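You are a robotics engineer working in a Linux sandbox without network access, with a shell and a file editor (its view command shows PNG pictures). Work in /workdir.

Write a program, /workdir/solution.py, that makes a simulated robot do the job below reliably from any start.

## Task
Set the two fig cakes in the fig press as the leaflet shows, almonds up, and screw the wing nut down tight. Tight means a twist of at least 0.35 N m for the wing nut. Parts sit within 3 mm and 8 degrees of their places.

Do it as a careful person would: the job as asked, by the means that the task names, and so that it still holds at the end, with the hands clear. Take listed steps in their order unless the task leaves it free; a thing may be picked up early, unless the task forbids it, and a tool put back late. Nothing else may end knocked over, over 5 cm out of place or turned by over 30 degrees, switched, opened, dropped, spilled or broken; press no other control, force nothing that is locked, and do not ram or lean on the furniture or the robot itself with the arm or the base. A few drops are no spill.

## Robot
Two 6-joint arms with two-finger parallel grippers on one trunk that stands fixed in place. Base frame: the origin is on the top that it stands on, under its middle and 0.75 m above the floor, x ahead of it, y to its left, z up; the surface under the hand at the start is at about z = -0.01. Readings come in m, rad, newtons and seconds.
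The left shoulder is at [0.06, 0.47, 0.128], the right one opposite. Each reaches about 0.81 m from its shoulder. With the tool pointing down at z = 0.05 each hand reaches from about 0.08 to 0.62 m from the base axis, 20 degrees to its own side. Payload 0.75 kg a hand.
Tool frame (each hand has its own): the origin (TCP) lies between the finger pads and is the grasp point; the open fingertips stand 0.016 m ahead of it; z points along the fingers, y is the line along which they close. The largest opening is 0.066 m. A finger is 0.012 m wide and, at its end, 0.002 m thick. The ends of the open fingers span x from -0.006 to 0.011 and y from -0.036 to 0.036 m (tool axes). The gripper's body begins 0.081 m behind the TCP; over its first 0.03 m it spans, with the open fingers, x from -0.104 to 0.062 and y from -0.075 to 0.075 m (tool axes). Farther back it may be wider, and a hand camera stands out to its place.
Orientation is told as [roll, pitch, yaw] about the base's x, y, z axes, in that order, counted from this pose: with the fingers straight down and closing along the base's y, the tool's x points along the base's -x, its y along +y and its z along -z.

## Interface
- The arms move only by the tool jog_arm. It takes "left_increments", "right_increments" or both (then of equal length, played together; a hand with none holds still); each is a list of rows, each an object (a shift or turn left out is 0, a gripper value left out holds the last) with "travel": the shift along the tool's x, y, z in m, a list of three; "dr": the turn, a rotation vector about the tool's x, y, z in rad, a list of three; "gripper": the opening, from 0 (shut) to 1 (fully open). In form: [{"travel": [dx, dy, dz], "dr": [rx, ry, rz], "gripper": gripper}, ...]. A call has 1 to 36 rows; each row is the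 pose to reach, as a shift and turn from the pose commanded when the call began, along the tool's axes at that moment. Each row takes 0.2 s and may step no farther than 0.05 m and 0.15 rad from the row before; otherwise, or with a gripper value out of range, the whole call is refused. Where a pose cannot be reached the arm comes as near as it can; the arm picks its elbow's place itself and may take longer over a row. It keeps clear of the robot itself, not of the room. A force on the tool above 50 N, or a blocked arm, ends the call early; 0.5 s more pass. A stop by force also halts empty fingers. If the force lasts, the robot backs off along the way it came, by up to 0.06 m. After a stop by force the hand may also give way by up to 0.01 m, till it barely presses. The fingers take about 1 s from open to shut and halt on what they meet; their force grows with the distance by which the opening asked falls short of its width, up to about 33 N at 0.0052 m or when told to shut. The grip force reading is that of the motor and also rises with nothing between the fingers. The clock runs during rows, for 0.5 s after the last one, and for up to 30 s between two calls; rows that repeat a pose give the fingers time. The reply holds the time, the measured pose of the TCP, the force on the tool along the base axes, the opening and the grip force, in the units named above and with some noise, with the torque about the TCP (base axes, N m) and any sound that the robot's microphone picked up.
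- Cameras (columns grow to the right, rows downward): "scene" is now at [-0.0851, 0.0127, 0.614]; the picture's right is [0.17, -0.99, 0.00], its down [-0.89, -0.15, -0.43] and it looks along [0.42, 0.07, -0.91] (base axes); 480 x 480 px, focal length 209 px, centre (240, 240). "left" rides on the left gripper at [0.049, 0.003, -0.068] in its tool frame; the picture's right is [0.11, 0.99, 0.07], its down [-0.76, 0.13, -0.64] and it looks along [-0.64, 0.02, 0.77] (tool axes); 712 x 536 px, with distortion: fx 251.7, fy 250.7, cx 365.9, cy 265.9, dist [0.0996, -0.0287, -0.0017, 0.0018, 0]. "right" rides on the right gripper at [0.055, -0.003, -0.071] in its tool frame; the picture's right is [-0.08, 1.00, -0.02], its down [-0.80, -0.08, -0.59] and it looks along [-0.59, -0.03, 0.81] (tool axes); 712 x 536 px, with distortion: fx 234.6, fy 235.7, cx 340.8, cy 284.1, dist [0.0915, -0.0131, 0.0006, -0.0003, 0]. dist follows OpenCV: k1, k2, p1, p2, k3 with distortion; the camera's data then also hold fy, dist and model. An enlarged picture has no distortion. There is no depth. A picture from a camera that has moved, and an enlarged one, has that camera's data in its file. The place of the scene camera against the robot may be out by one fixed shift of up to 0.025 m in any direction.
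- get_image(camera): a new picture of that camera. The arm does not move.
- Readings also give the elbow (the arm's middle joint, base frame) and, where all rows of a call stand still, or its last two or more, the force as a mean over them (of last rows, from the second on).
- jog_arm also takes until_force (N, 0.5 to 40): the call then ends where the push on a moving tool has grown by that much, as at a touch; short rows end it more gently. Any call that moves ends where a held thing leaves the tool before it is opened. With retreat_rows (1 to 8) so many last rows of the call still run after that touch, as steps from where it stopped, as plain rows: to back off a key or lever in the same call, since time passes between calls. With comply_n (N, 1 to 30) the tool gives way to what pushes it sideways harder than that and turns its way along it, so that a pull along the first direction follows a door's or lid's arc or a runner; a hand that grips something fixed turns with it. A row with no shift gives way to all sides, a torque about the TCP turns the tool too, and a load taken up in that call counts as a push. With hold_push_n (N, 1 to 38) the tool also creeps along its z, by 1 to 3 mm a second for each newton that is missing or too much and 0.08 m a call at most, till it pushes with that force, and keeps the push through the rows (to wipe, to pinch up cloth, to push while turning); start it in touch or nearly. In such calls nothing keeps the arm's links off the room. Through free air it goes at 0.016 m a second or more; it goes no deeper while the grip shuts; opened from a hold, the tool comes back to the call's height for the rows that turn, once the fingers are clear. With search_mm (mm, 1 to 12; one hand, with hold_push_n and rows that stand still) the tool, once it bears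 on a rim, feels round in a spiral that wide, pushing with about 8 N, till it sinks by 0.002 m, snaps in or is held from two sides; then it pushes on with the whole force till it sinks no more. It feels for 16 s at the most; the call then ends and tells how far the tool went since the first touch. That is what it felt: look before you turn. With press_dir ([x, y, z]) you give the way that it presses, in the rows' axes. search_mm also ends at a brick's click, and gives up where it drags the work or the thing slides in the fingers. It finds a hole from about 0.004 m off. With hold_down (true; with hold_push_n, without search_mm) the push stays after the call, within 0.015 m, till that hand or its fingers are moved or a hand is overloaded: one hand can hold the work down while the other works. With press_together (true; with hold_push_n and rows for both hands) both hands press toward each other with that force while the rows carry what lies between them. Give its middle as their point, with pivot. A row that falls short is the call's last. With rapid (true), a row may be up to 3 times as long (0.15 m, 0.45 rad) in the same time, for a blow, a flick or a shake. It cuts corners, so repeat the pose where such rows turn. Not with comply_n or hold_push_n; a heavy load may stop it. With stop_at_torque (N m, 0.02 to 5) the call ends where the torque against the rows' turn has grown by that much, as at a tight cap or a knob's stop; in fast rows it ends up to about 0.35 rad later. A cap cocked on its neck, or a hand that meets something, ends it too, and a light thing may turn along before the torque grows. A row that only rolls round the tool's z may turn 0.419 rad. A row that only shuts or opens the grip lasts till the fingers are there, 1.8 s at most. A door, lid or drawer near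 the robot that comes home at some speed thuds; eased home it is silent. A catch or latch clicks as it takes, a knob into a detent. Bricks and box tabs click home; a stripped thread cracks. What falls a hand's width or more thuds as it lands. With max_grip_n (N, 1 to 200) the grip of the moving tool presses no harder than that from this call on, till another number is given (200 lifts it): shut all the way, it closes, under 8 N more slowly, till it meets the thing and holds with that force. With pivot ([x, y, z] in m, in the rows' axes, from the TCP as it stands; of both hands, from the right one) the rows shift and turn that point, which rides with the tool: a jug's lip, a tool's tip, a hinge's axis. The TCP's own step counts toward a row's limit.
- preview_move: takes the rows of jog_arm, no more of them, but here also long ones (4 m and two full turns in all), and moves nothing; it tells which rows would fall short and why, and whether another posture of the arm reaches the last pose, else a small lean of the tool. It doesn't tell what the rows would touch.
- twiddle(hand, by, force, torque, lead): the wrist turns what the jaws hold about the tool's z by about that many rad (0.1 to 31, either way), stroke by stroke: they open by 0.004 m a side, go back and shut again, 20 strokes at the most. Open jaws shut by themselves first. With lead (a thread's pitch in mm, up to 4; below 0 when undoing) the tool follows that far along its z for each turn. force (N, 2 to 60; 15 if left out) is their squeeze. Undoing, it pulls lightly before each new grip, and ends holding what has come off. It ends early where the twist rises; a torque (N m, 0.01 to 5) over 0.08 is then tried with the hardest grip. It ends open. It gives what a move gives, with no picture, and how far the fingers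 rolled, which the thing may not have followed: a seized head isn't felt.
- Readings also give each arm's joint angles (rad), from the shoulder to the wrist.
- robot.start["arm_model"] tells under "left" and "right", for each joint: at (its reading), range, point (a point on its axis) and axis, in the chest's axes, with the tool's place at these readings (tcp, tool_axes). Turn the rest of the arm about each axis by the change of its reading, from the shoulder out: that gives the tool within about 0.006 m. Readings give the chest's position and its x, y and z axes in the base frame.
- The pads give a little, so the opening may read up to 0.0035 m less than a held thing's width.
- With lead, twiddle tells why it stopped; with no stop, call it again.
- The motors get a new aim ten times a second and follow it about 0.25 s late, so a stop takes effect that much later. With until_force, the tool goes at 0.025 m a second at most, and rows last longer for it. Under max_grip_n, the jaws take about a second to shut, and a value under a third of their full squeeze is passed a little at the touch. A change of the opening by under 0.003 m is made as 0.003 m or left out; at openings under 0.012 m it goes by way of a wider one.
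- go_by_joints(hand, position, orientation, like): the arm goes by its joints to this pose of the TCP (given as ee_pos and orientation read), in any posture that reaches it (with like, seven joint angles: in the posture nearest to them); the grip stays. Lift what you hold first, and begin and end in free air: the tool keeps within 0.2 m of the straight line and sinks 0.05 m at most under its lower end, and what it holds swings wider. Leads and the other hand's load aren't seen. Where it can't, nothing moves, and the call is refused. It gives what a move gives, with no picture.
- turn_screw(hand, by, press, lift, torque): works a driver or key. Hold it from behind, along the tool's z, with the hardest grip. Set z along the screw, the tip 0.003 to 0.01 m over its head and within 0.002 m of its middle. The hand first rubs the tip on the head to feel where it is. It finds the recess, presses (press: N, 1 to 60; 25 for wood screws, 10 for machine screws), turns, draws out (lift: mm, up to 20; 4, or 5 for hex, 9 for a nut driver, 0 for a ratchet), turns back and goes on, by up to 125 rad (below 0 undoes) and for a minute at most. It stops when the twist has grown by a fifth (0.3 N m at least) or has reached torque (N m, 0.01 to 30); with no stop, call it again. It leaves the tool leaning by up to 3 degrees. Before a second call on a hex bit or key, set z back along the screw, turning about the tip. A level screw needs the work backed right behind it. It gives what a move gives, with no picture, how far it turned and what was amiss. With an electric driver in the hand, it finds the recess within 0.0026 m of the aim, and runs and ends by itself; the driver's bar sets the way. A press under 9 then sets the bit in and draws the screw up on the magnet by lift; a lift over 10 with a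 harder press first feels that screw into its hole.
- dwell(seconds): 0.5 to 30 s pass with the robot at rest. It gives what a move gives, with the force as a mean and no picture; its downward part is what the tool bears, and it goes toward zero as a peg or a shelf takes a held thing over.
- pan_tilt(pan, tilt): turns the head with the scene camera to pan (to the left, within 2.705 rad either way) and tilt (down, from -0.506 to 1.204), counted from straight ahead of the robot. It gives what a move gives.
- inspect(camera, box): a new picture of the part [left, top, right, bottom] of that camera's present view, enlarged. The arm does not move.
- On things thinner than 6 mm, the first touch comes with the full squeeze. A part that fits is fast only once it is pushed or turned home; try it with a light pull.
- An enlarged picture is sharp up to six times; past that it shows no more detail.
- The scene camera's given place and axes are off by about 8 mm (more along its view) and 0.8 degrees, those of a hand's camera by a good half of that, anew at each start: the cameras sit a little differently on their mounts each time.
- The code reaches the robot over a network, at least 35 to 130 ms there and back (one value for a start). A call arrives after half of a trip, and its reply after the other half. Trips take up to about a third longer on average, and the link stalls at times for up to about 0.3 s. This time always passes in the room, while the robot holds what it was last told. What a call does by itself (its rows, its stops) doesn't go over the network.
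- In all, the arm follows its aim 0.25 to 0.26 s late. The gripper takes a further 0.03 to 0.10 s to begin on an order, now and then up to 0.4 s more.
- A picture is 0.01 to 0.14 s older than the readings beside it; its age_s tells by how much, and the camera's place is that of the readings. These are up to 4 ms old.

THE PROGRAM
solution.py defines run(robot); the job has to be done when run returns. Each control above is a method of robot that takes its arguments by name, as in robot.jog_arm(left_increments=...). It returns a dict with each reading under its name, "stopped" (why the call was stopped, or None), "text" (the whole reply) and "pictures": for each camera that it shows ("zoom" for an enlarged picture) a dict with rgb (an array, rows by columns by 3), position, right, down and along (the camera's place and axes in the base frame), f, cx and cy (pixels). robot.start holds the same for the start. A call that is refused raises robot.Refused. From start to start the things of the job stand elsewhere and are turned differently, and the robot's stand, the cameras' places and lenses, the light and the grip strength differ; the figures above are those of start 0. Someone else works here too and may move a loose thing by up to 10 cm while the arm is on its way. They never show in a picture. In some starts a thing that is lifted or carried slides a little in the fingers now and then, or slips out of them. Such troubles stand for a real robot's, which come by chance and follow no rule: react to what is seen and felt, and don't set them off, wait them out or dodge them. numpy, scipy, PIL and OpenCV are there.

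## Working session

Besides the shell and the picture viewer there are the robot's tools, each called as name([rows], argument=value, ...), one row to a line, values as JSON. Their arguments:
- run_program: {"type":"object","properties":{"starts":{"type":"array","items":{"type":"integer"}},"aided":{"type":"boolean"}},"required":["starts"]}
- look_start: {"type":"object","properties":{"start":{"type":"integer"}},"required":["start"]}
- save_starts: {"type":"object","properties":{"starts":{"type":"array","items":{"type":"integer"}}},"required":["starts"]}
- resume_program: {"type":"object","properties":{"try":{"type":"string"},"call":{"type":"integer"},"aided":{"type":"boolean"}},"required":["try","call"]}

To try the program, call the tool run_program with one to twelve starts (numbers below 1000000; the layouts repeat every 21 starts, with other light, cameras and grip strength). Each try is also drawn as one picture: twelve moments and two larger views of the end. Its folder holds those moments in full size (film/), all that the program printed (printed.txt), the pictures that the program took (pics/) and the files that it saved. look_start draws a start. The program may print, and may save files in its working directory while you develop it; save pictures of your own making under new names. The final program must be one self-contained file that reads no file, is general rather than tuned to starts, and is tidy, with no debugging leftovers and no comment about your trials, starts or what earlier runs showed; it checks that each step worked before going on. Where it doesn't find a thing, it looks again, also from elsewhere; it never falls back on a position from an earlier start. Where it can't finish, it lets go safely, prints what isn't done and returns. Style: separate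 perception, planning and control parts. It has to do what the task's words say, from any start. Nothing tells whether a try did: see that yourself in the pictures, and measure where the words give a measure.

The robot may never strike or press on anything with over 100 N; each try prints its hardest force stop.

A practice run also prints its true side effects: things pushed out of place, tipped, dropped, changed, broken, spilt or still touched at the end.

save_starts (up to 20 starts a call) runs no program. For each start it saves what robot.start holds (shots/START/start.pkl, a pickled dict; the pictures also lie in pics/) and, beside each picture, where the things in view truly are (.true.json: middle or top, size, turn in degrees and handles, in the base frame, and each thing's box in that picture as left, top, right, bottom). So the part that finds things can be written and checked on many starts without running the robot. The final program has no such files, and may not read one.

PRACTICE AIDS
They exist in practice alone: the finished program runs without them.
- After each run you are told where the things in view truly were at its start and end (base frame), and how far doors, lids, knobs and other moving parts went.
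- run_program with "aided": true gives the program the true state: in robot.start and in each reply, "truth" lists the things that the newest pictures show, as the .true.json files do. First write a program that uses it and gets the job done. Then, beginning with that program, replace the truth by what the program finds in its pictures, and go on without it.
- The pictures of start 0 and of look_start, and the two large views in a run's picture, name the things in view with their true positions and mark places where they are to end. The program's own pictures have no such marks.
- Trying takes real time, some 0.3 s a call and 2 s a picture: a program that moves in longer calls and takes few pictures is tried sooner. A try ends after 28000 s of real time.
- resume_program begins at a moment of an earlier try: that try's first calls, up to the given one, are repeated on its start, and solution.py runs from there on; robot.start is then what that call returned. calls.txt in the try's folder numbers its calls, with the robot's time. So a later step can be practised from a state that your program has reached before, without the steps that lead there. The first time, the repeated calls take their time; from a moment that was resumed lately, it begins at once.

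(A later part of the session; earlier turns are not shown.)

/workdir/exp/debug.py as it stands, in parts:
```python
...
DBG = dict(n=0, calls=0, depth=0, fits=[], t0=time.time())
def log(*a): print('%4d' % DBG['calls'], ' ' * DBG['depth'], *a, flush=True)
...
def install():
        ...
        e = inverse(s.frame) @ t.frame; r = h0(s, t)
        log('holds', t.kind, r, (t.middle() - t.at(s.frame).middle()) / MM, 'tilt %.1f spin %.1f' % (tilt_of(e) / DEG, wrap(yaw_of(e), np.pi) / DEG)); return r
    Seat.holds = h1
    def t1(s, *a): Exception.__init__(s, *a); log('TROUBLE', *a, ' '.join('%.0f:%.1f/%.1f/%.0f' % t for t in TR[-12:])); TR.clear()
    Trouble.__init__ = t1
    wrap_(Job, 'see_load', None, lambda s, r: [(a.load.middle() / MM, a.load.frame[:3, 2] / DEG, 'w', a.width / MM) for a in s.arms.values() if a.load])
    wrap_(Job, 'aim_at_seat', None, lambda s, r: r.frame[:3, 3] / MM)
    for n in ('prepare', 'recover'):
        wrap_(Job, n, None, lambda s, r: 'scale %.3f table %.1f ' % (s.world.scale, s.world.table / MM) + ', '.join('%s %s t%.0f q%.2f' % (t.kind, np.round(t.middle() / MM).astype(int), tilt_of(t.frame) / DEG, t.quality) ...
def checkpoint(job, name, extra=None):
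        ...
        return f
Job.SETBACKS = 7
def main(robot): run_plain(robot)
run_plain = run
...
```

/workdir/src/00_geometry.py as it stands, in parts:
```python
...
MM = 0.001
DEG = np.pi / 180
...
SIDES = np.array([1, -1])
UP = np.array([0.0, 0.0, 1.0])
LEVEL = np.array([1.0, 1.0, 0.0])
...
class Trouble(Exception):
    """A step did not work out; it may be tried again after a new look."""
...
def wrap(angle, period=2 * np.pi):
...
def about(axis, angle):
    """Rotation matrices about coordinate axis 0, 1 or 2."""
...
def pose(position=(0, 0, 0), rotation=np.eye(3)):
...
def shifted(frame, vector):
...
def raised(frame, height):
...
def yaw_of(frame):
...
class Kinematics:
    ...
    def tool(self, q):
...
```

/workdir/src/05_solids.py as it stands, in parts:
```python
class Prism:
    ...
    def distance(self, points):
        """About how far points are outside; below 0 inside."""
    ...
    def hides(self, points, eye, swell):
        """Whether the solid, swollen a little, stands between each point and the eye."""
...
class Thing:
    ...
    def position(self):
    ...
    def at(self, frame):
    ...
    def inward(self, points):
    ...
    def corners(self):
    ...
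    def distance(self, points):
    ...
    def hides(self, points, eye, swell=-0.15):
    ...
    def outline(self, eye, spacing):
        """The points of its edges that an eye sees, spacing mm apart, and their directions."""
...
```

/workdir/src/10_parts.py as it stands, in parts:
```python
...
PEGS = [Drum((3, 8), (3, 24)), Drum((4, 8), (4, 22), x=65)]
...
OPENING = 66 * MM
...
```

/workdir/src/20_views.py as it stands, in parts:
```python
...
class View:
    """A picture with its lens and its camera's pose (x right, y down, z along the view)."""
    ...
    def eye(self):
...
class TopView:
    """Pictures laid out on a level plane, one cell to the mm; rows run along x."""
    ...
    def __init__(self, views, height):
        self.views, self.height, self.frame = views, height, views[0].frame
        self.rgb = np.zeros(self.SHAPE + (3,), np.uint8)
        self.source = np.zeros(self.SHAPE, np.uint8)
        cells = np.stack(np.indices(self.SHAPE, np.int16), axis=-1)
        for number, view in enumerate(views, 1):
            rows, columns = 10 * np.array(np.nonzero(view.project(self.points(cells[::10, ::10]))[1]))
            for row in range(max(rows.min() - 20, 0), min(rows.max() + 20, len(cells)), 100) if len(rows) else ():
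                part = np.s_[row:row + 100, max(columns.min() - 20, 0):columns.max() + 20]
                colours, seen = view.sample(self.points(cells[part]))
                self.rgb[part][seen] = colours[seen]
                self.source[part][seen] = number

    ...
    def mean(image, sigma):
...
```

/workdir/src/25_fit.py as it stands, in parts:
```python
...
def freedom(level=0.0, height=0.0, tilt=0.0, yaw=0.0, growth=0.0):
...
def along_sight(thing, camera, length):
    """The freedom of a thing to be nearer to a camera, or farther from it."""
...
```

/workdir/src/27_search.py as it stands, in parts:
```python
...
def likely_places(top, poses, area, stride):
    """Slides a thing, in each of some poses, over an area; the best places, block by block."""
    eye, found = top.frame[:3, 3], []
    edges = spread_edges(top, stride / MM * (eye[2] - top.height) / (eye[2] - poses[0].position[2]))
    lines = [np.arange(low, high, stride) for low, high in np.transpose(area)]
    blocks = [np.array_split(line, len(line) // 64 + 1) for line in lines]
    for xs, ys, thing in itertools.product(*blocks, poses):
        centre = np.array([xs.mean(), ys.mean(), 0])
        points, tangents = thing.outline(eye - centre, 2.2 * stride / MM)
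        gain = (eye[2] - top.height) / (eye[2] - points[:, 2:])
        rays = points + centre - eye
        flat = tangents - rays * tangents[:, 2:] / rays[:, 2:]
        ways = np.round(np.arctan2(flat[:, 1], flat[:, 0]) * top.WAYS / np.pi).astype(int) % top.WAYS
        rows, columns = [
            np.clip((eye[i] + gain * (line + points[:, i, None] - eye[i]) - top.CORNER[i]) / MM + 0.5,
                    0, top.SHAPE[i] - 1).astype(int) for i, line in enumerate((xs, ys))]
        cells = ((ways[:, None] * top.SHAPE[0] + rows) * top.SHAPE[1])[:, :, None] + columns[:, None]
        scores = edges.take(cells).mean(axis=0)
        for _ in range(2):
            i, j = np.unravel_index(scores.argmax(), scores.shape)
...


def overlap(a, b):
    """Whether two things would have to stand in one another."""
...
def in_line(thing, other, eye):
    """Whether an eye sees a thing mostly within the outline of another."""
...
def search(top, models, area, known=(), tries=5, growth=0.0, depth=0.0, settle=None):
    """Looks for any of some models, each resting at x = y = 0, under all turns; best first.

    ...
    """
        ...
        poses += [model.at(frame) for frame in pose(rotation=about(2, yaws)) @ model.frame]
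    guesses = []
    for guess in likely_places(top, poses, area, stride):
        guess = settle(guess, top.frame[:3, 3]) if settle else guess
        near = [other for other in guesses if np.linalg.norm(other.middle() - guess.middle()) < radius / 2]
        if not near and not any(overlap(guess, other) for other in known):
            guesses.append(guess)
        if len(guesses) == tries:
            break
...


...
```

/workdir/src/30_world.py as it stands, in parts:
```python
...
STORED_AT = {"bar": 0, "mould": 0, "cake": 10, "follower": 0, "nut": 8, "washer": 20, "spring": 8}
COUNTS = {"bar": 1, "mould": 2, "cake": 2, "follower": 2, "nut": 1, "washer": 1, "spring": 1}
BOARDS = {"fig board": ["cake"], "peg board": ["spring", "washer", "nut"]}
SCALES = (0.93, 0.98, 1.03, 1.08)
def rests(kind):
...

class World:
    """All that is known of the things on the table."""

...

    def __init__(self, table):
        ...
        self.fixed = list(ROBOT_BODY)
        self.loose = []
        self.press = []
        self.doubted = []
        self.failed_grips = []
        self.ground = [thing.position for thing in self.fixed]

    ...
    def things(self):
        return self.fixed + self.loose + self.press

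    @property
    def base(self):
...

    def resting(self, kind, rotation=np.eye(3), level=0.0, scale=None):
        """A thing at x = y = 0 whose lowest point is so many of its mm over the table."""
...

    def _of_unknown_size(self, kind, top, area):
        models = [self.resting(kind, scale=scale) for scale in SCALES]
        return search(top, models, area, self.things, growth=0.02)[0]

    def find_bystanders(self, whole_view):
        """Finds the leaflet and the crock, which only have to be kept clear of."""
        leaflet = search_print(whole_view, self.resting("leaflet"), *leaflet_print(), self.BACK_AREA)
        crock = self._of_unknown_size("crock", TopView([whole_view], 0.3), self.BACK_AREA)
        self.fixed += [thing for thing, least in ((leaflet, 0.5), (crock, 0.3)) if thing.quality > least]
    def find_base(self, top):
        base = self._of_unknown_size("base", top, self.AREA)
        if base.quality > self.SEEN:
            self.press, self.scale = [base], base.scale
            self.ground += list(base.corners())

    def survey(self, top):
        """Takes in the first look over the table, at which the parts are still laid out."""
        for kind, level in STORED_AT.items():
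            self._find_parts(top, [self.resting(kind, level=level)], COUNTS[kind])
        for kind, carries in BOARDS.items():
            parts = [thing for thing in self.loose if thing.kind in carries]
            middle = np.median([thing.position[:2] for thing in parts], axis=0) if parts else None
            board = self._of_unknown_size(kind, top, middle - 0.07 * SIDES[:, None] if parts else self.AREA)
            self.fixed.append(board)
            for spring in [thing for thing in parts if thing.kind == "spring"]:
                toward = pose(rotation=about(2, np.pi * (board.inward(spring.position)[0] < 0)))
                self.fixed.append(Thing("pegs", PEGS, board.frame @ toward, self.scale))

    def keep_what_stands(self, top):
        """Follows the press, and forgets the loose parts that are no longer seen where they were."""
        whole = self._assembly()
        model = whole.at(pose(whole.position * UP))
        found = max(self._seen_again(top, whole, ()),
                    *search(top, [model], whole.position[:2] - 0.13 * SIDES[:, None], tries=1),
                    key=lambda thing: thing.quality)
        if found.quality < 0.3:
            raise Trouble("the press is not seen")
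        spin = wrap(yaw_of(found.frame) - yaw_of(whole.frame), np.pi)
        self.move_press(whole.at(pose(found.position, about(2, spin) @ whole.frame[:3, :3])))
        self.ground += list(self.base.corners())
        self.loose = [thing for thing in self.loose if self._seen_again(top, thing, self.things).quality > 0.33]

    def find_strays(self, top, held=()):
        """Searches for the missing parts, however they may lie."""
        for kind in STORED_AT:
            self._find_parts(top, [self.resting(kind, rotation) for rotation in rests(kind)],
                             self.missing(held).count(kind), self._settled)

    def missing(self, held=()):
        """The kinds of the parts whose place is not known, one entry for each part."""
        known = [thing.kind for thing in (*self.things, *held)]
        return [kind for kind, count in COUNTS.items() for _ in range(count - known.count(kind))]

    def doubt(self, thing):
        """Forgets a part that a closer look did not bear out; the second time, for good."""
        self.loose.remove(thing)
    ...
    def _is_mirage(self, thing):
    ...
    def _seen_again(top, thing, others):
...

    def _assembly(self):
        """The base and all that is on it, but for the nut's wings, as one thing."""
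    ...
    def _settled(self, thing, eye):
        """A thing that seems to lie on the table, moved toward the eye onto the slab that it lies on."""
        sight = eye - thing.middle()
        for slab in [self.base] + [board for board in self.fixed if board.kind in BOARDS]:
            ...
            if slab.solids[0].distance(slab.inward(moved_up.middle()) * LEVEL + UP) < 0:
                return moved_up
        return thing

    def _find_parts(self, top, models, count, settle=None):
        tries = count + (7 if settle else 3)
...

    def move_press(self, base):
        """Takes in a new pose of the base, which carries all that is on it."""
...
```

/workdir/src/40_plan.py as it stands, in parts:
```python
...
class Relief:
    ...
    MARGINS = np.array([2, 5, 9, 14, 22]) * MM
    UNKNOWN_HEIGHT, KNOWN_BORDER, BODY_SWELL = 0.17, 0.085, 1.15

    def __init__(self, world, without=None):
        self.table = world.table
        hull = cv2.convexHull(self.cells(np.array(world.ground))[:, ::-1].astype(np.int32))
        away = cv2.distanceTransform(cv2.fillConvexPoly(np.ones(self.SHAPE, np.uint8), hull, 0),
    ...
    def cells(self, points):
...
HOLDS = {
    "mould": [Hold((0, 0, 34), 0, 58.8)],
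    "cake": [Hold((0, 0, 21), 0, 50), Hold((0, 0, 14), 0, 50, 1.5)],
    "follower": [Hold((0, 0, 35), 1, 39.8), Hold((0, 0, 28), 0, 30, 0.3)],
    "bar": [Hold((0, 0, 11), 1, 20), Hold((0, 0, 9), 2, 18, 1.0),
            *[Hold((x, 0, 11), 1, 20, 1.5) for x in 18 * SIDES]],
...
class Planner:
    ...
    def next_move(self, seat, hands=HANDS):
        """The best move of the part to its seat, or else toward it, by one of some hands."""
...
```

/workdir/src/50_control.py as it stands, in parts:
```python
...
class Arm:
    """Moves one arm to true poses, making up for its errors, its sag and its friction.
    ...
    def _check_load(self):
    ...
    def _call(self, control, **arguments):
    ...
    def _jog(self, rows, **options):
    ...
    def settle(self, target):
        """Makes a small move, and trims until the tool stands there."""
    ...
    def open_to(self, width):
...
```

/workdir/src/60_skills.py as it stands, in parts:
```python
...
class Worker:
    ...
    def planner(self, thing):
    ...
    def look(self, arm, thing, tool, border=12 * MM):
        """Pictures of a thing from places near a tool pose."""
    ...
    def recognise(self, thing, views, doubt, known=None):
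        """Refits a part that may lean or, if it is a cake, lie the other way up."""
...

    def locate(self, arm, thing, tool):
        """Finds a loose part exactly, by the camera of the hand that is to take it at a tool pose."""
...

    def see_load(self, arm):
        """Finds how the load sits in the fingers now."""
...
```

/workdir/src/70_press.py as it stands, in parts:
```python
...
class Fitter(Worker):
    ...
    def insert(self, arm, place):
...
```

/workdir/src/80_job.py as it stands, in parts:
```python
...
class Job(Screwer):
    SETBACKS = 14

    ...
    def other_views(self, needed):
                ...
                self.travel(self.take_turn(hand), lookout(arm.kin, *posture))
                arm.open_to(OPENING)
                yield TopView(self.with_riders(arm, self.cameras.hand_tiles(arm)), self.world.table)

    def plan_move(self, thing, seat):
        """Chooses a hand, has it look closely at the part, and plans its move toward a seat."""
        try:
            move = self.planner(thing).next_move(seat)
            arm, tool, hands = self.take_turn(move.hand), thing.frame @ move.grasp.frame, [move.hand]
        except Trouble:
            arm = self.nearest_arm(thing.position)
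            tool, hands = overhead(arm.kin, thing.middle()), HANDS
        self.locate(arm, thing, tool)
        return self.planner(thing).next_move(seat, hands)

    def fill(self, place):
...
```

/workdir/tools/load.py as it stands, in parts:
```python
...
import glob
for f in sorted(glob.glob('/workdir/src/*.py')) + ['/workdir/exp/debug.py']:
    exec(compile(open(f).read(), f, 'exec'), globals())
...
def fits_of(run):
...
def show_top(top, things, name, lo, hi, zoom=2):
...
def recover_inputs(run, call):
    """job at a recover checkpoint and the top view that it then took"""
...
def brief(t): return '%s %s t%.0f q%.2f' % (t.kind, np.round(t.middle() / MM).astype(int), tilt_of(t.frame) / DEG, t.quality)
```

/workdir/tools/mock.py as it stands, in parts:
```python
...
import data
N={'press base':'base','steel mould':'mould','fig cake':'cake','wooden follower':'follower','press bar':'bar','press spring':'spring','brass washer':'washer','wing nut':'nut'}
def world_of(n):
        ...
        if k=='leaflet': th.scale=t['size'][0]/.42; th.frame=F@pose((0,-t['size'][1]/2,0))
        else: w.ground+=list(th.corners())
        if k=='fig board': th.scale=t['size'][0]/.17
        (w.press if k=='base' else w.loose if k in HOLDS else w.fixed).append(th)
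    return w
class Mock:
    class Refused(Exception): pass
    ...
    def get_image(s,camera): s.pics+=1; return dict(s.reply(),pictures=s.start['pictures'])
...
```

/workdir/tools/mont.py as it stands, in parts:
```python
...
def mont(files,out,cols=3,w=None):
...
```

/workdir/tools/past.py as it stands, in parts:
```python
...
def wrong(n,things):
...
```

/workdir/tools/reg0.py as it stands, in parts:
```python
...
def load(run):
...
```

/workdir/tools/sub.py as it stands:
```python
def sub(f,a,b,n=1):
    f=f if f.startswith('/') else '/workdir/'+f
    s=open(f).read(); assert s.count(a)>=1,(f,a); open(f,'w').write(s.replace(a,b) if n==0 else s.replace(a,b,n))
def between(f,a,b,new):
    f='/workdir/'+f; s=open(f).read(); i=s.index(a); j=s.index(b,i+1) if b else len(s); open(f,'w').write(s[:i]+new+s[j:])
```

View /tmp/m.png

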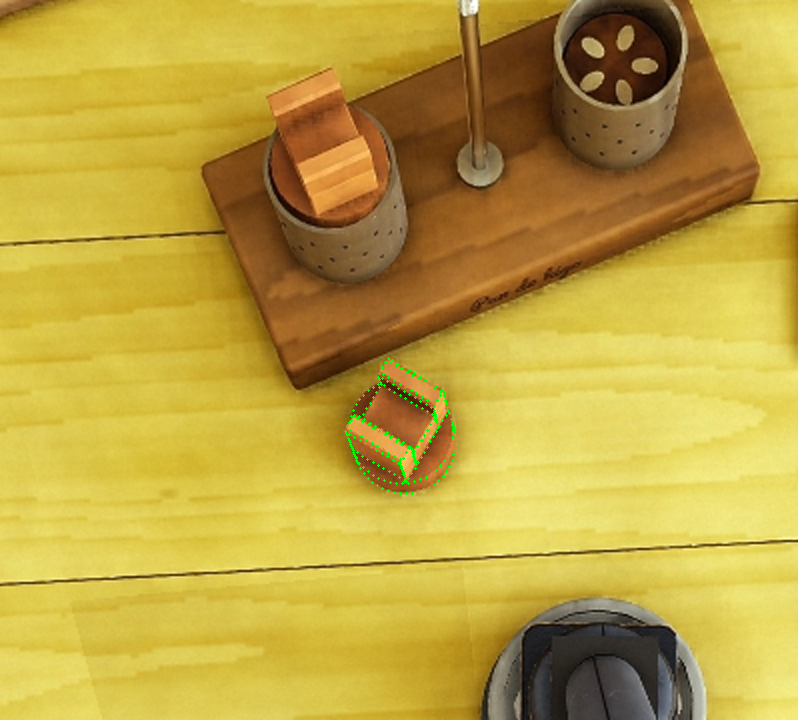

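```bash
cd /workdir && python3 - <<'E'
exec(open('tools/sub.py').read())
between('src/30_world.py','    def survey','    def missing','''    def survey(self, top):
        """Takes in the first look over the table, at which the parts should still be laid out."""
        for kind in STORED_AT:
            self._admit(top, self._laid_out(top, kind, self.AREA), COUNTS[kind])
        for kind, carries in BOARDS.items():
            parts = [thing for thing in self.loose if thing.kind in carries]
            area = around(np.median([thing.position for thing in parts], axis=0), 0.07) if parts else self.AREA
            board = self._of_unknown_size(kind, top, area)
            for part in parts:
                if board.distance(part.middle()) > 25 * MM:
                    self.loose.remove(part)
                elif part.kind == "spring":
                    toward = pose(rotation=about(2, np.pi * (board.inward(part.position)[0] < 0)))
                    board = replace(board, solids=board.solids + PEGS, frame=board.frame @ toward)
            self.boards.append(board)
        self.ground += [corner for thing in self.loose + self.boards for corner in thing.corners()]
        self.find_strays(top)

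    def keep_what_stands(self, top):
        """Follows the press and the boards, and forgets the parts that are no longer seen where they were."""
        press = self._followed(top, self._assembly())
        if press.quality < 0.3:
            raise Trouble("the press is not seen")
        self.move_press(press)
        self.ground += list(self.base.corners())
        for board in self.boards:
            found = self._followed(top, board)
            board.frame = found.frame if found.quality > self.SEEN else board.frame
        self.loose = [thing for thing in self.loose if self._seen_again(top, thing, self.things).quality > 0.33]

    def find_strays(self, top, held=()):
        """Searches for the missing parts, however they may lie."""
        for kind in sorted(set(self.missing(held)), key=list(STORED_AT).index):
            found = [thing for rotation in rests(kind) for thing in search(
                top, [self.resting(kind, rotation)], self.AREA, self.things, depth=4 * MM, settle=self._settled)]
            found += [thing for board in self.boards if kind in BOARDS[board.kind]
                      for thing in self._laid_out(top, kind, around(board.position, 0.1))]
            found.sort(key=lambda thing: -self._merit(thing, top.eye))
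            for thing in self._admit(top, found, self.missing(held).count(kind)):
                self.ground += list(thing.corners())

''')
between('src/30_world.py','    def _find_parts','    def move_press','''    def _laid_out(self, top, kind, area):
        model = self.resting(kind, level=STORED_AT[kind])
        return search(top, [model], area, self.fixed + self.loose + self.press, depth=4 * MM)

    def _merit(self, thing, eye):
        """How much outline speaks for a find; it counts for less the farther it is from the known things."""
        hull = cv2.convexHull(np.float32(self.ground)[:, :2])
        away = min(cv2.pointPolygonTest(hull, thing.middle()[:2].tolist(), True), 0)
        return (thing.quality - 0.25) * len(thing.outline(eye, 2.0)[0]) ** 0.5 / (1 + (away / 0.1) ** 2)

    def _admit(self, top, found, count):
        """Takes the first so many finds that can be real for loose parts, and tells which they are."""
        before = len(self.loose)
        for thing in found:
            sunk = max(self.table - thing.corners()[:, 2].min(), 0)
            thing = toward_eye(thing, top.eye, sunk)
            if (len(self.loose) < before + count and thing.quality > self.SEEN and sunk < 12 * MM
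                    and not self._is_mirage(thing)
                    and not any(overlap(thing, other) or in_line(thing, other, top.eye) for other in self.loose)):
                self.loose.append(thing)
        return self.loose[before:]

''')
between('src/30_world.py','        sight = eye - thing.middle()','                return moved_up','''        for slab in [self.base] + self.boards:
            moved_up = toward_eye(thing, eye, slab.solids[0].corners[:, 2].max() * slab.scale * MM)
            if slab.solids[0].distance(slab.inward(moved_up.middle()) * LEVEL + UP) < 0:
''')
sub('src/30_world.py','''    def _assembly(self):''','''    def _followed(self, top, thing):
        """A thing that is alike end for end, where it is seen now: at its known place or nearby."""
        nearby = search(top, [thing.at(pose(thing.position * UP))], around(thing.position, 0.13), tries=1)
        found = max(self._seen_again(top, thing, ()), *nearby, key=lambda option: option.quality)
        spin = wrap(yaw_of(found.frame) - yaw_of(thing.frame), np.pi)
        return found.at(pose(found.position, about(2, spin) @ thing.frame[:3, :3]))

    def _assembly(self):''')
sub('src/30_world.py','''        self.loose = []
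''','''        self.boards = []
        self.loose = []
''')
sub('src/30_world.py','return self.fixed + self.loose + self.press\n','return self.fixed + self.boards + self.loose + self.press\n')
sub('src/30_world.py','''class World:''','''def around(point, reach):
    return point[:2] - reach * SIDES[:, None]


def toward_eye(thing, eye, rise):
    """A thing moved along the line of sight until it is so much higher."""
    sight = eye - thing.middle()
    return thing.at(shifted(thing.frame, sight * rise / sight[2]))


class World:''')
sub('src/20_views.py','''self.views, self.height, self.frame = views, height, views[0].frame
''','''self.views, self.height, self.frame, self.eye = views, height, views[0].frame, views[0].eye
''')
sub('src/27_search.py','eye, found = top.frame[:3, 3], []','eye, found = top.eye, []')
sub('src/27_search.py','''settle(guess, top.frame[:3, 3]) if settle else guess
        near = [other for other in guesses if np.linalg.norm(other.middle() - guess.middle()) < radius / 2]
        if not near and not any(overlap(guess, other) for other in known):
            guesses.append(guess)
''','''settle(guess, top.eye) if settle else guess
        middle = guess.middle()
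        if np.linalg.norm(visited - middle, axis=1).min() < radius / 2:
            continue
        visited = np.vstack([visited, middle])
        if not any(overlap(guess, other) or other.hides(guess.corners(), top.eye).mean() > 0.6 for other in known):
            guesses.append(guess)
''')
sub('src/27_search.py','''    guesses = []
    for guess in likely''','''    guesses, visited = [], top.eye[None]
    for guess in likely''')
sub('src/40_plan.py','0.17, 0.085, 1.15','0.17, 0.12, 1.15')
sub('tools/mock.py',"w.loose if k in HOLDS else w.fixed","w.loose if k in HOLDS else w.boards if k in BOARDS else w.fixed")
sub('tools/mock.py',"'wing nut':'nut'}","'wing nut':'nut','stoneware crock':'crock'}")
sub('tools/mock.py',"        else: w.ground","        elif k=='crock': th.scale=1.0\n        else: w.ground")
E
cat > tools/survey.py <<'E'
exec(open('/workdir/tools/load.py').read())
sys.path.insert(0,'/workdir/tools'); from past import truth, wrong
W=pickle.load(open('/workdir/runs/wholes.pkl','rb')); part,of=map(int,sys.argv[1:3])
for run in list(W)[part::of] if len(sys.argv)==3 else sys.argv[3:]:
    p,cam,table,F,s=W[run]; n=int(run.split('start')[1]); scene=fits_of(run)[1]
    k=next((i for i in range(1,len(scene)) if scene[i][0]>scene[i-1][0]+1),len(scene))
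    t=time.time(); whole,*tiles=[View(p,cam) for _,p in scene[:k]]; w=World(table); top=TopView(tiles,table)
    w.find_bystanders(whole); w.find_base(top); w.survey(top)
    print(run,wrong(n,[(t.kind,t.middle()/MM,t.quality) for t in w.things]),w.missing(),len(w.things),'%.0fs'%(time.time()-t),flush=True)
E
cat > /tmp/a.py <<'E'
exec(open('/workdir/tools/load.py').read())
for run,c in (('031_start61',485),('031_start43',783),('031_start48',811),('031_start55',513)):
    job,top=recover_inputs(run,c); w=job.world; w.boards=[t for t in w.fixed if t.kind in BOARDS]; w.fixed=[t for t in w.fixed if t.kind not in (*BOARDS,'pegs')]
    t=time.time(); w.keep_what_stands(top); n=len(w.loose); print([brief(b) for b in w.boards]); w.find_strays(top); print(run,[brief(t) for t in w.loose[n:]],time.time()-t)
E
(OMP_NUM_THREADS=1 python3 tools/survey.py 0 2 > /tmp/o1 2>&1 & OMP_NUM_THREADS=1 python3 /tmp/a.py; OMP_NUM_THREADS=1 python3 tools/survey.py 1 2 >/tmp/o2 2>&1; wait); cat /tmp/o1 /tmp/o2
```

```text
['fig board [394 306  -4] t0 q0.58', 'peg board [ 220 -203   -7] t0 q0.59']
026_start11 [] [] 18 19s
Traceback (most recent call last):
  File "/workdir/tools/survey.py", line 8, in <module>
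    w.find_bystanders(whole); w.find_base(top); w.survey(top)
                                                ~~~~~~~~^^^^^
  File "/workdir/src/30_world.py", line 93, in survey
    self.find_strays(top)
    ~~~~~~~~~~~~~~~~^^^^^
  File "/workdir/src/30_world.py", line 114, in find_strays
    found.sort(key=lambda thing: -self._merit(thing, top.eye))
    ~~~~~~~~~~^^^^^^^^^^^^^^^^^^^^^^^^^^^^^^^^^^^^^^^^^^^^^^^^
  File "/workdir/src/30_world.py", line 114, in <lambda>
    found.sort(key=lambda thing: -self._merit(thing, top.eye))
                                  ~~~~~~~~~~~^^^^^^^^^^^^^^^^
  File "/workdir/src/30_world.py", line 166, in _merit
    hull = cv2.convexHull(np.float32(self.ground)[:, :2])
cv2.error: OpenCV(4.12.0) /io/opencv/modules/imgproc/src/convhull.cpp:143: error: (-215:Assertion failed) total >= 0 && (depth == CV_32F || depth == CV_32S) in function 'convexHull'

026_start3 [] [] 18 20s
026_start7 [] [] 18 19s
027_start12 [] [] 18 21s
027_start14 [] [] 18 20s
027_start3 [] [] 18 19s
030_start16 [] [] 18 20s
030_start18 [] [] 18 18s
030_start23 [] [] 18 20s
030_start26 [] [] 18 19s
031_start10 [] [] 18 18s
Traceback (most recent call last):
  File "/workdir/tools/survey.py", line 8, in <module>
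    w.find_bystanders(whole); w.find_base(top); w.survey(top)
                                                ~~~~~~~~^^^^^
  File "/workdir/src/30_world.py", line 93, in survey
    self.find_strays(top)
    ~~~~~~~~~~~~~~~~^^^^^
  File "/workdir/src/30_world.py", line 114, in find_strays
    found.sort(key=lambda thing: -self._merit(thing, top.eye))
    ~~~~~~~~~~^^^^^^^^^^^^^^^^^^^^^^^^^^^^^^^^^^^^^^^^^^^^^^^^
  File "/workdir/src/30_world.py", line 114, in <lambda>
    found.sort(key=lambda thing: -self._merit(thing, top.eye))
                                  ~~~~~~~~~~~^^^^^^^^^^^^^^^^
  File "/workdir/src/30_world.py", line 166, in _merit
    hull = cv2.convexHull(np.float32(self.ground)[:, :2])
cv2.error: OpenCV(4.12.0) /io/opencv/modules/imgproc/src/convhull.cpp:143: error: (-215:Assertion failed) total >= 0 && (depth == CV_32F || depth == CV_32S) in function 'convexHull'
Traceback (most recent call last):
  File "/tmp/a.py", line 4, in <module>
    t=time.time(); w.keep_what_stands(top); n=len(w.loose); print([brief(b) for b in w.boards]); w.find_strays(top); print(run,[brief(t) for t in w.loose[n:]],time.time()-t)
                                                                                                 ~~~~~~~~~~~~~^^^^^
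  File "/workdir/src/30_world.py", line 114, in find_strays
    found.sort(key=lambda thing: -self._merit(thing, top.eye))
    ~~~~~~~~~~^^^^^^^^^^^^^^^^^^^^^^^^^^^^^^^^^^^^^^^^^^^^^^^^
  File "/workdir/src/30_world.py", line 114, in <lambda>
    found.sort(key=lambda thing: -self._merit(thing, top.eye))
                                  ~~~~~~~~~~~^^^^^^^^^^^^^^^^
  File "/workdir/src/30_world.py", line 166, in _merit
    hull = cv2.convexHull(np.float32(self.ground)[:, :2])
cv2.error: OpenCV(4.12.0) /io/opencv/modules/imgproc/src/convhull.cpp:143: error: (-215:Assertion failed) total >= 0 && (depth == CV_32F || depth == CV_32S) in function 'convexHull'
```

```bash
cd /workdir && sed -i 's/np.float32(self.ground)\[:, :2\])/np.float32(self.ground)[:, :2].copy())/' src/30_world.py && (OMP_NUM_THREADS=1 python3 tools/survey.py 0 2 > /tmp/o1 2>&1 & OMP_NUM_THREADS=1 python3 /tmp/a.py; OMP_NUM_THREADS=1 python3 tools/survey.py 0 0 031_start43 031_start49 031_start55 031_start9 >/tmp/o2 2>&1; wait); cat /tmp/o1 /tmp/o2
```

```text
['fig board [394 306  -4] t0 q0.58', 'peg board [ 220 -203   -7] t0 q0.59']
031_start61 ['follower [138  96  15] t0 q0.54'] 37.51474690437317
['fig board [ 197 -203   -5] t0 q0.64', 'peg board [299 408  -4] t0 q0.59']
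031_start43 ['nut [276  71  26] t123 q0.66'] 14.671922206878662
['fig board [273 421  -2] t0 q0.43', 'peg board [  91 -161   -1] t0 q0.53']
031_start48 ['nut [123 -63  11] t0 q0.62'] 13.974279403686523
['fig board [321 338  -2] t0 q0.50', 'peg board [ 110 -166   -3] t0 q0.67']
031_start55 ['bar [ 436 -160    2] t0 q0.85'] 3.626664400100708
026_start11 [] [] 18 20s
026_start6 ['fig board [241 365  -3] q0.49 off 64'] [] 18 32s
027_start11 [] [] 18 19s
027_start13 [] [] 18 20s
027_start15 [] [] 18 17s
030_start14 [] [] 18 22s
030_start17 [] [] 18 20s
030_start21 ['fig board [298 329  -5] q0.39 off 51'] [] 18 19s
030_start25 [] [] 18 19s
030_start40 [] [] 18 19s
031_start34 [] [] 18 20s
031_start48 ['base [350  80  75] q0.54 off 89'] [] 18 19s
031_start50 [] [] 18 21s
031_start61 [] [] 18 19s
031_start43 [] [] 18 29s
031_start49 [] [] 18 21s
031_start55 [] [] 18 20s
031_start9 [] [] 18 19s
```

```bash
cd /workdir && cat > /tmp/b.py <<'E'
exec(open('/workdir/tools/load.py').read())
sys.path.insert(0,'/workdir/tools'); from mont import mont
W=pickle.load(open('/workdir/runs/wholes.pkl','rb'))
for i,run in enumerate(('026_start6','030_start21')):
    p,cam,table,F,s=W[run]; scene=fits_of(run)[1]
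    k=next((i for i in range(1,len(scene)) if scene[i][0]>scene[i-1][0]+1),len(scene))
    whole,*tiles=[View(p,cam) for _,p in scene[:k]]; w=World(table); top=TopView(tiles,table)
    w.find_bystanders(whole); w.find_base(top); w.survey(top); c=np.mean([t.position for t in w.loose if t.kind=='cake'],axis=0)
    R=search(top,[w.resting('fig board',scale=s) for s in SCALES],around(c,.07),w.fixed+w.loose+w.press,growth=.02); print([(brief(r),round(r.scale,2)) for r in R])
    show_top(top,R[:1],'/tmp/m%d.png'%i,c[:2]-.13,c[:2]+.13)
job,top=recover_inputs('031_start43',783); w=job.world; w.boards=[t for t in w.fixed if t.kind in BOARDS]; w.fixed=[t for t in w.fixed if t.kind not in (*BOARDS,'pegs')]
w.keep_what_stands(top); w.find_strays(top); c=w.loose[-1].position; show_top(top,w.loose[-1:],'/tmp/m2.png',c[:2]-.065,c[:2]+.065,4)
mont(['/tmp/m%d.png'%i for i in range(3)],'/tmp/m.png',3)
E
OMP_NUM_THREADS=1 python3 /tmp/b.py; grep -o "fig board [^,]*" runs/026_start6/out.txt runs/030_start21/out.txt | head -3
```

```text
[('fig board [241 365  -3] t0 q0.49', np.float64(0.92)), ('fig board [272 419  -2] t0 q0.42', np.float64(1.03)), ('fig board [264 476  -3] t0 q0.26', np.float64(0.94)), ('fig board [207 412  -2] t0 q0.24', np.float64(1.06)), ('fig board [205 465  -2] t0 q0.16', np.float64(1.04))]
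[('fig board [298 329  -5] t0 q0.39', np.float64(0.94)), ('fig board [331 376  -5] t0 q0.38', np.float64(1.03)), ('fig board [369 418  -5] t0 q0.29', np.float64(0.91)), ('fig board [339 299  -5] t0 q0.26', np.float64(0.97)), ('fig board [282 293  -5] t0 q0.25', np.float64(0.95))]
runs/026_start6/out.txt:fig board [268 419  -2] t0 q0.51
runs/030_start21/out.txt:fig board [331 376  -5] t0 q0.40
```

View /tmp/m.png

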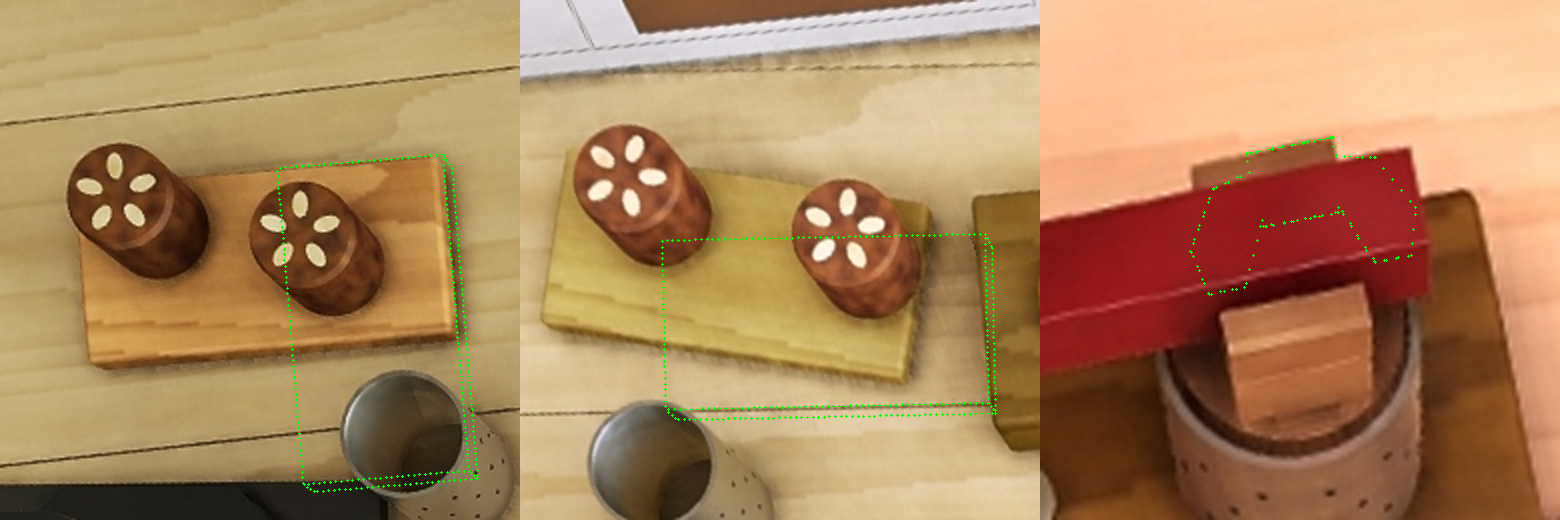

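```bash
cd /workdir && python3 - <<'E'
exec(open('tools/sub.py').read())
f='src/30_world.py'
sub(f,'self.things, growth=0.02)[0]','self.things, growth=0.02)')
sub(f,'self.BACK_AREA)\n        self.fixed +=','self.BACK_AREA)[0]\n        self.fixed +=')
sub(f,'"base", top, self.AREA)','"base", top, self.AREA)[0]')
sub(f,'''            board = self._of_unknown_size(kind, top, area)
''','''            board = max(self._of_unknown_size(kind, top, area),
                        key=lambda slab: slab.quality + 0.15 * sum(lies_over(part, slab) for part in parts))
''')
sub(f,'if board.distance(part.middle()) > 25 * MM:','if not lies_over(part, board):')
sub(f,'if slab.solids[0].distance(slab.inward(moved_up.middle()) * LEVEL + UP) < 0:','if lies_over(moved_up, slab):')
sub(f,'''def toward_eye''','''def lies_over(thing, slab):
    return slab.solids[0].distance(slab.inward(thing.middle()) * LEVEL + UP) < 0


def toward_eye''')
sub(f,'''            found = self._followed(top, board)
            board.frame = found.frame if found.quality > self.SEEN else board.frame
''','''            if self._seen_again(top, board, self.things).quality < 0.6 * board.quality:
                board.frame = self._followed(top, board).frame
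''')
between(f,'    def _merit','    def _admit','''    def _merit(self, thing, eye):
        """How much visible outline speaks for a find; less so, the farther it is from the known things."""
        outline = thing.outline(eye, 2.0)[0]
        seen = ~np.any([other.hides(outline, eye, 2.0) for other in self.things], axis=0)
        hull = cv2.convexHull(np.float32(self.ground)[:, :2].copy())
        away = min(cv2.pointPolygonTest(hull, thing.middle()[:2].tolist(), True), 0)
        return (thing.quality - 0.25) * np.sqrt(seen.sum() * seen.mean()) / (1 + (away / 0.1) ** 2)

''')
E
(OMP_NUM_THREADS=1 python3 tools/survey.py 0 0 026_start6 030_start21 031_start43 031_start48 > /tmp/o1 2>&1 & OMP_NUM_THREADS=1 python3 /tmp/a.py; wait); cat /tmp/o1
```

```text
['fig board [395 306  -5] t0 q0.58', 'peg board [ 220 -202   -6] t0 q0.59']
031_start61 ['follower [138  96  15] t0 q0.54'] 38.22200322151184
['fig board [ 197 -202   -4] t0 q0.64', 'peg board [300 409  -5] t0 q0.59']
031_start43 ['nut [ 493 -548    4] t0 q0.55'] 15.574695348739624
['fig board [273 421  -2] t0 q0.43', 'peg board [  92 -161   -3] t0 q0.53']
031_start48 ['nut [123 -63  11] t0 q0.62'] 15.195180177688599
['fig board [321 338  -2] t0 q0.50', 'peg board [ 109 -168   -3] t0 q0.67']
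031_start55 ['bar [ 436 -160    2] t0 q0.85'] 3.9642183780670166
026_start6 [] [] 18 20s
030_start21 [] [] 18 20s
031_start43 [] [] 18 35s
031_start48 ['base [350  80  75] q0.54 off 89'] [] 18 20s
```

```bash
cd /workdir && python3 - <<'E'
exec(open('tools/sub.py').read())
f='src/30_world.py'
sub(f,'''            for thing in self._admit(top, found, self.missing(held).count(kind)):
                self.ground += list(thing.corners())
''','''            self._admit(top, found, self.missing(held).count(kind))
''')
sub(f,'''for loose parts, and tells which they are."""
        before = len(self.loose)
''','''for loose parts."""
        enough = len(self.loose) + count
''')
sub(f,'len(self.loose) < before + count','len(self.loose) < enough')
sub(f,'        return self.loose[before:]\n','')
sub(f,'''            self.press, self.scale = [base], base.scale
            self.ground += list(base.corners())
''','''            self.press, self.scale = [base], base.scale
''')
sub(f,'''        self.ground += list(self.base.corners())
''','')
sub(f,'''        self.ground += [corner for thing in self.loose + self.boards for corner in thing.corners()]
''','''        self.surveyed = self.ground()
''')
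sub(f,'self.ground = [thing.position for thing in self.fixed]','self.surveyed = np.array([thing.position[:2] for thing in self.fixed])')
sub(f,'''    def resting(''','''    def ground(self):
        """The outline of the part of the table over which the things of the job are, or were, spread."""
        corners = [thing.corners()[:, :2] for thing in self.boards + self.loose + self.press]
        return cv2.convexHull(np.vstack([self.surveyed, *corners]).astype(np.float32))[:, 0]

    def resting(''')
sub(f,'''        hull = cv2.convexHull(np.float32(self.ground)[:, :2].copy())
        away = min(cv2.pointPolygonTest(hull,''','''        away = min(cv2.pointPolygonTest(self.ground(),''')
sub('src/40_plan.py','hull = cv2.convexHull(self.cells(np.array(world.ground))[:, ::-1].astype(np.int32))','hull = self.cells(world.ground())[:, ::-1].astype(np.int32)')
sub('src/80_job.py','''        self.locate(arm, thing, tool)
        return self.planner(thing).next_move(seat, hands)
''','''        arm.open_to(OPENING)
        views = self.look(arm, thing, raised(tool, 45 * MM), 20 * MM)
        try:
            self.locate(thing, views)
            return self.planner(thing).next_move(seat, hands)
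        except Trouble:
            self.world.doubt(thing)
            raise
''')
between('src/60_skills.py','    def locate','    def see_load','''    def locate(self, thing, views):
        """Finds a loose part exactly, in the pictures of the hand that is to take it."""
        doubt = np.vstack([freedom(level=2 * MM, height=1 * MM, yaw=3 * DEG),
                           along_sight(thing, self.cameras.calibration.scene_camera, 4 * MM)])
        thing.frame = self.recognise(thing, views, doubt).frame
        if thing.corners()[:, 2].min() < self.world.table - 7 * MM:
            raise Trouble(f"the {thing.kind} does not lie as it seemed to")

''')
sub('src/80_job.py','SETBACKS = 14','SETBACKS = 30')
sub('tools/mock.py',"        else: w.ground+=list(th.corners())\n","")
sub('tools/mock.py',"    return w\n","    w.surveyed=w.ground(); return w\n")
sub('exp/debug.py','Job.SETBACKS = 7','Job.SETBACKS = 10')
sub('exp/debug.py','for t in s.world.things[3:]))','for t in (s.world.things[3:] if DBG["calls"] < 100 else s.world.loose[::-1] + s.world.press[:1])))')
E
cat > exp/drop.py <<'E'

def main(robot):
    rng = np.random.default_rng(int(abs(robot.start['left_force'][0] * 1e4 + robot.start['pictures']['scene']['f'] * 1e3)))
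    todo = list(rng.choice(['mould', 'cake', 'follower', 'bar', 'spring', 'washer', 'nut'], 3, replace=False, p=np.array([3, 4, 3, 2, 3, 3, 3]) / 21)); log('DROPS', todo)
    f0 = Arm.follow
    def follow(a, path, pace=0.03):
        if a.load and a.load.kind in todo and len(path) > 30 and np.linalg.norm((a.kin.tool(path[-1]) - a.goal)[:2, 3]) > 0.06:
            todo.remove(a.load.kind); k = int(rng.uniform(0.15, 1) * len(path)); kind = a.load.kind
            f0(a, path[:k], pace); log('DROP', kind, 'at', a.tool[:3, 3] / MM)
            a._jog([{"gripper": min(1.0, (a.width + 4 * MM) / OPENING)}] * 3); a._jog([{"gripper": 0.0}] * 4); a._call('dwell', seconds=3)
            for cam in ('scene', a.hand):
                T = robot.get_image(camera=cam)['truth']
                T = T if isinstance(T, list) else sum((v if isinstance(v, list) else v.get('things', []) for v in T.values() if isinstance(v, (list, dict))), [])
                log('TRUTH', [(t['centre'], t['yaw'], t['tilt']) for t in T if kind in t['name']])
            a._check_load()
        else: f0(a, path, pace)
    Arm.follow = follow; Job.SETBACKS = 12
    run_plain(robot)
E
./build.sh exp/debug.py exp/drop.py; (OMP_NUM_THREADS=1 python3 tools/mock.py 0 1 2 3 4 5 6 7 8 9 > /tmp/o1 & OMP_NUM_THREADS=1 python3 tools/mock.py 10 11 12 13 14 15 16 17 18 19 >/tmp/o2; wait); cat /tmp/o1 /tmp/o2; OMP_NUM_THREADS=1 python3 tools/survey.py 0 0 031_start43
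```

```text
0 mou:l10 mou:l10 cak:l10 cak:l10 fol:r20 fol:l20 bar:r10 bar:l0 spr:l0 was:l10 nut:r0 nut:l0 calls 800 pics 119 cpu 33
1 mou:r10 mou:l20 cak:r20 cak:l30 fol:l30 fol:l30 bar:r0 bar:l0 spr:l0 was:l0 nut:l0 calls 763 pics 114 cpu 30
2 mou:r10 mou:l10 cak:l10 cak:l10 fol:r10 fol:l0 bar:r0 bar:l0 spr:l10 was:l20 nut:r0 nut:l0 calls 797 pics 119 cpu 33
3 mou:l10 mou:l10 cak:r10 cak:l20 fol:r10 fol:r0 fol:l10 bar:r20 spr:l0 was:l0 nut:l0 calls 761 pics 114 cpu 28
4 mou:r10 mou:l10 cak:r10 cak:r0 cak:l10 fol:r10 fol:l10 bar:r20 spr:l0 was:l0 nut:l0 calls 755 pics 114 cpu 30
5 mou:l0 mou:l10 cak:l10 cak:l10 fol:r10 fol:l20 bar:r10 spr:r10 was:r10 nut:r30 nut:l0 calls 760 pics 114 cpu 25
6 mou:l10 mou:l10 cak:l0 cak:l10 fol:r10 fol:r0 fol:l10 bar:r30 spr:l10 was:l20 nut:r0 nut:l0 calls 799 pics 119 cpu 28
7 mou:l10 mou:l10 cak:r10 cak:l20 fol:r10 fol:l20 bar:r20 spr:l0 was:l0 nut:l0 calls 718 pics 109 cpu 20
8 mou:r10 mou:l10 cak:r10 cak:l20 fol:r0 fol:l10 bar:r20 spr:l0 was:l0 nut:l0 calls 713 pics 109 cpu 19
9 mou:l10 mou:l10 cak:r10 cak:r0 cak:l10 fol:r10 fol:r0 fol:l10 bar:r30 spr:l10 was:l0 nut:l0 calls 800 pics 119 cpu 32
10 mou:l0 mou:l10 cak:l10 cak:l10 fol:r10 fol:l10 bar:r10 spr:r10 was:r10 nut:r20 nut:l0 calls 766 pics 114 cpu 26
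11 mou:l0 mou:l10 cak:r10 cak:r10 fol:r0 fol:r0 fol:l0 bar:r10 spr:l10 was:l10 nut:l0 calls 750 pics 114 cpu 26
12 mou:l10 mou:l10 cak:l10 cak:l10 fol:r10 fol:r0 fol:l0 bar:r20 spr:r20 was:r20 nut:r0 nut:l0 calls 804 pics 119 cpu 31
13 mou:r10 mou:l10 cak:l10 cak:l10 fol:r10 fol:l30 bar:r0 bar:l0 spr:l10 was:l20 nut:r0 nut:l0 calls 806 pics 119 cpu 36
14 mou:r10 mou:l10 cak:l10 cak:l10 fol:r10 fol:l0 bar:r30 spr:l0 was:l20 nut:r0 nut:l0 calls 759 pics 114 cpu 30
15 mou:r10 mou:l10 cak:l10 cak:l10 fol:r10 fol:l10 bar:r20 spr:r20 was:r20 nut:r0 nut:l0 calls 763 pics 114 cpu 24
16 mou:r10 mou:l10 cak:r10 cak:l20 fol:r10 fol:l10 bar:r30 spr:l0 was:l0 nut:l0 calls 723 pics 109 cpu 21
17 mou:l10 mou:l10 cak:l0 cak:l10 fol:r10 fol:l10 bar:l20 spr:r20 was:r10 nut:r0 nut:l0 calls 756 pics 114 cpu 23
18 mou:r20 mou:l10 cak:l0 cak:r10 cak:l10 fol:r0 fol:r0 bar:r10 spr:r10 was:r10 nut:r0 calls 749 pics 114 cpu 26
19 mou:r10 mou:r0 mou:l10 cak:l10 cak:l10 fol:l10 fol:r10 fol:l10 bar:r20 spr:r20 was:r20 nut:r0 nut:l0 calls 840 pics 124 cpu 31
031_start43 [] [] 18 31s
```

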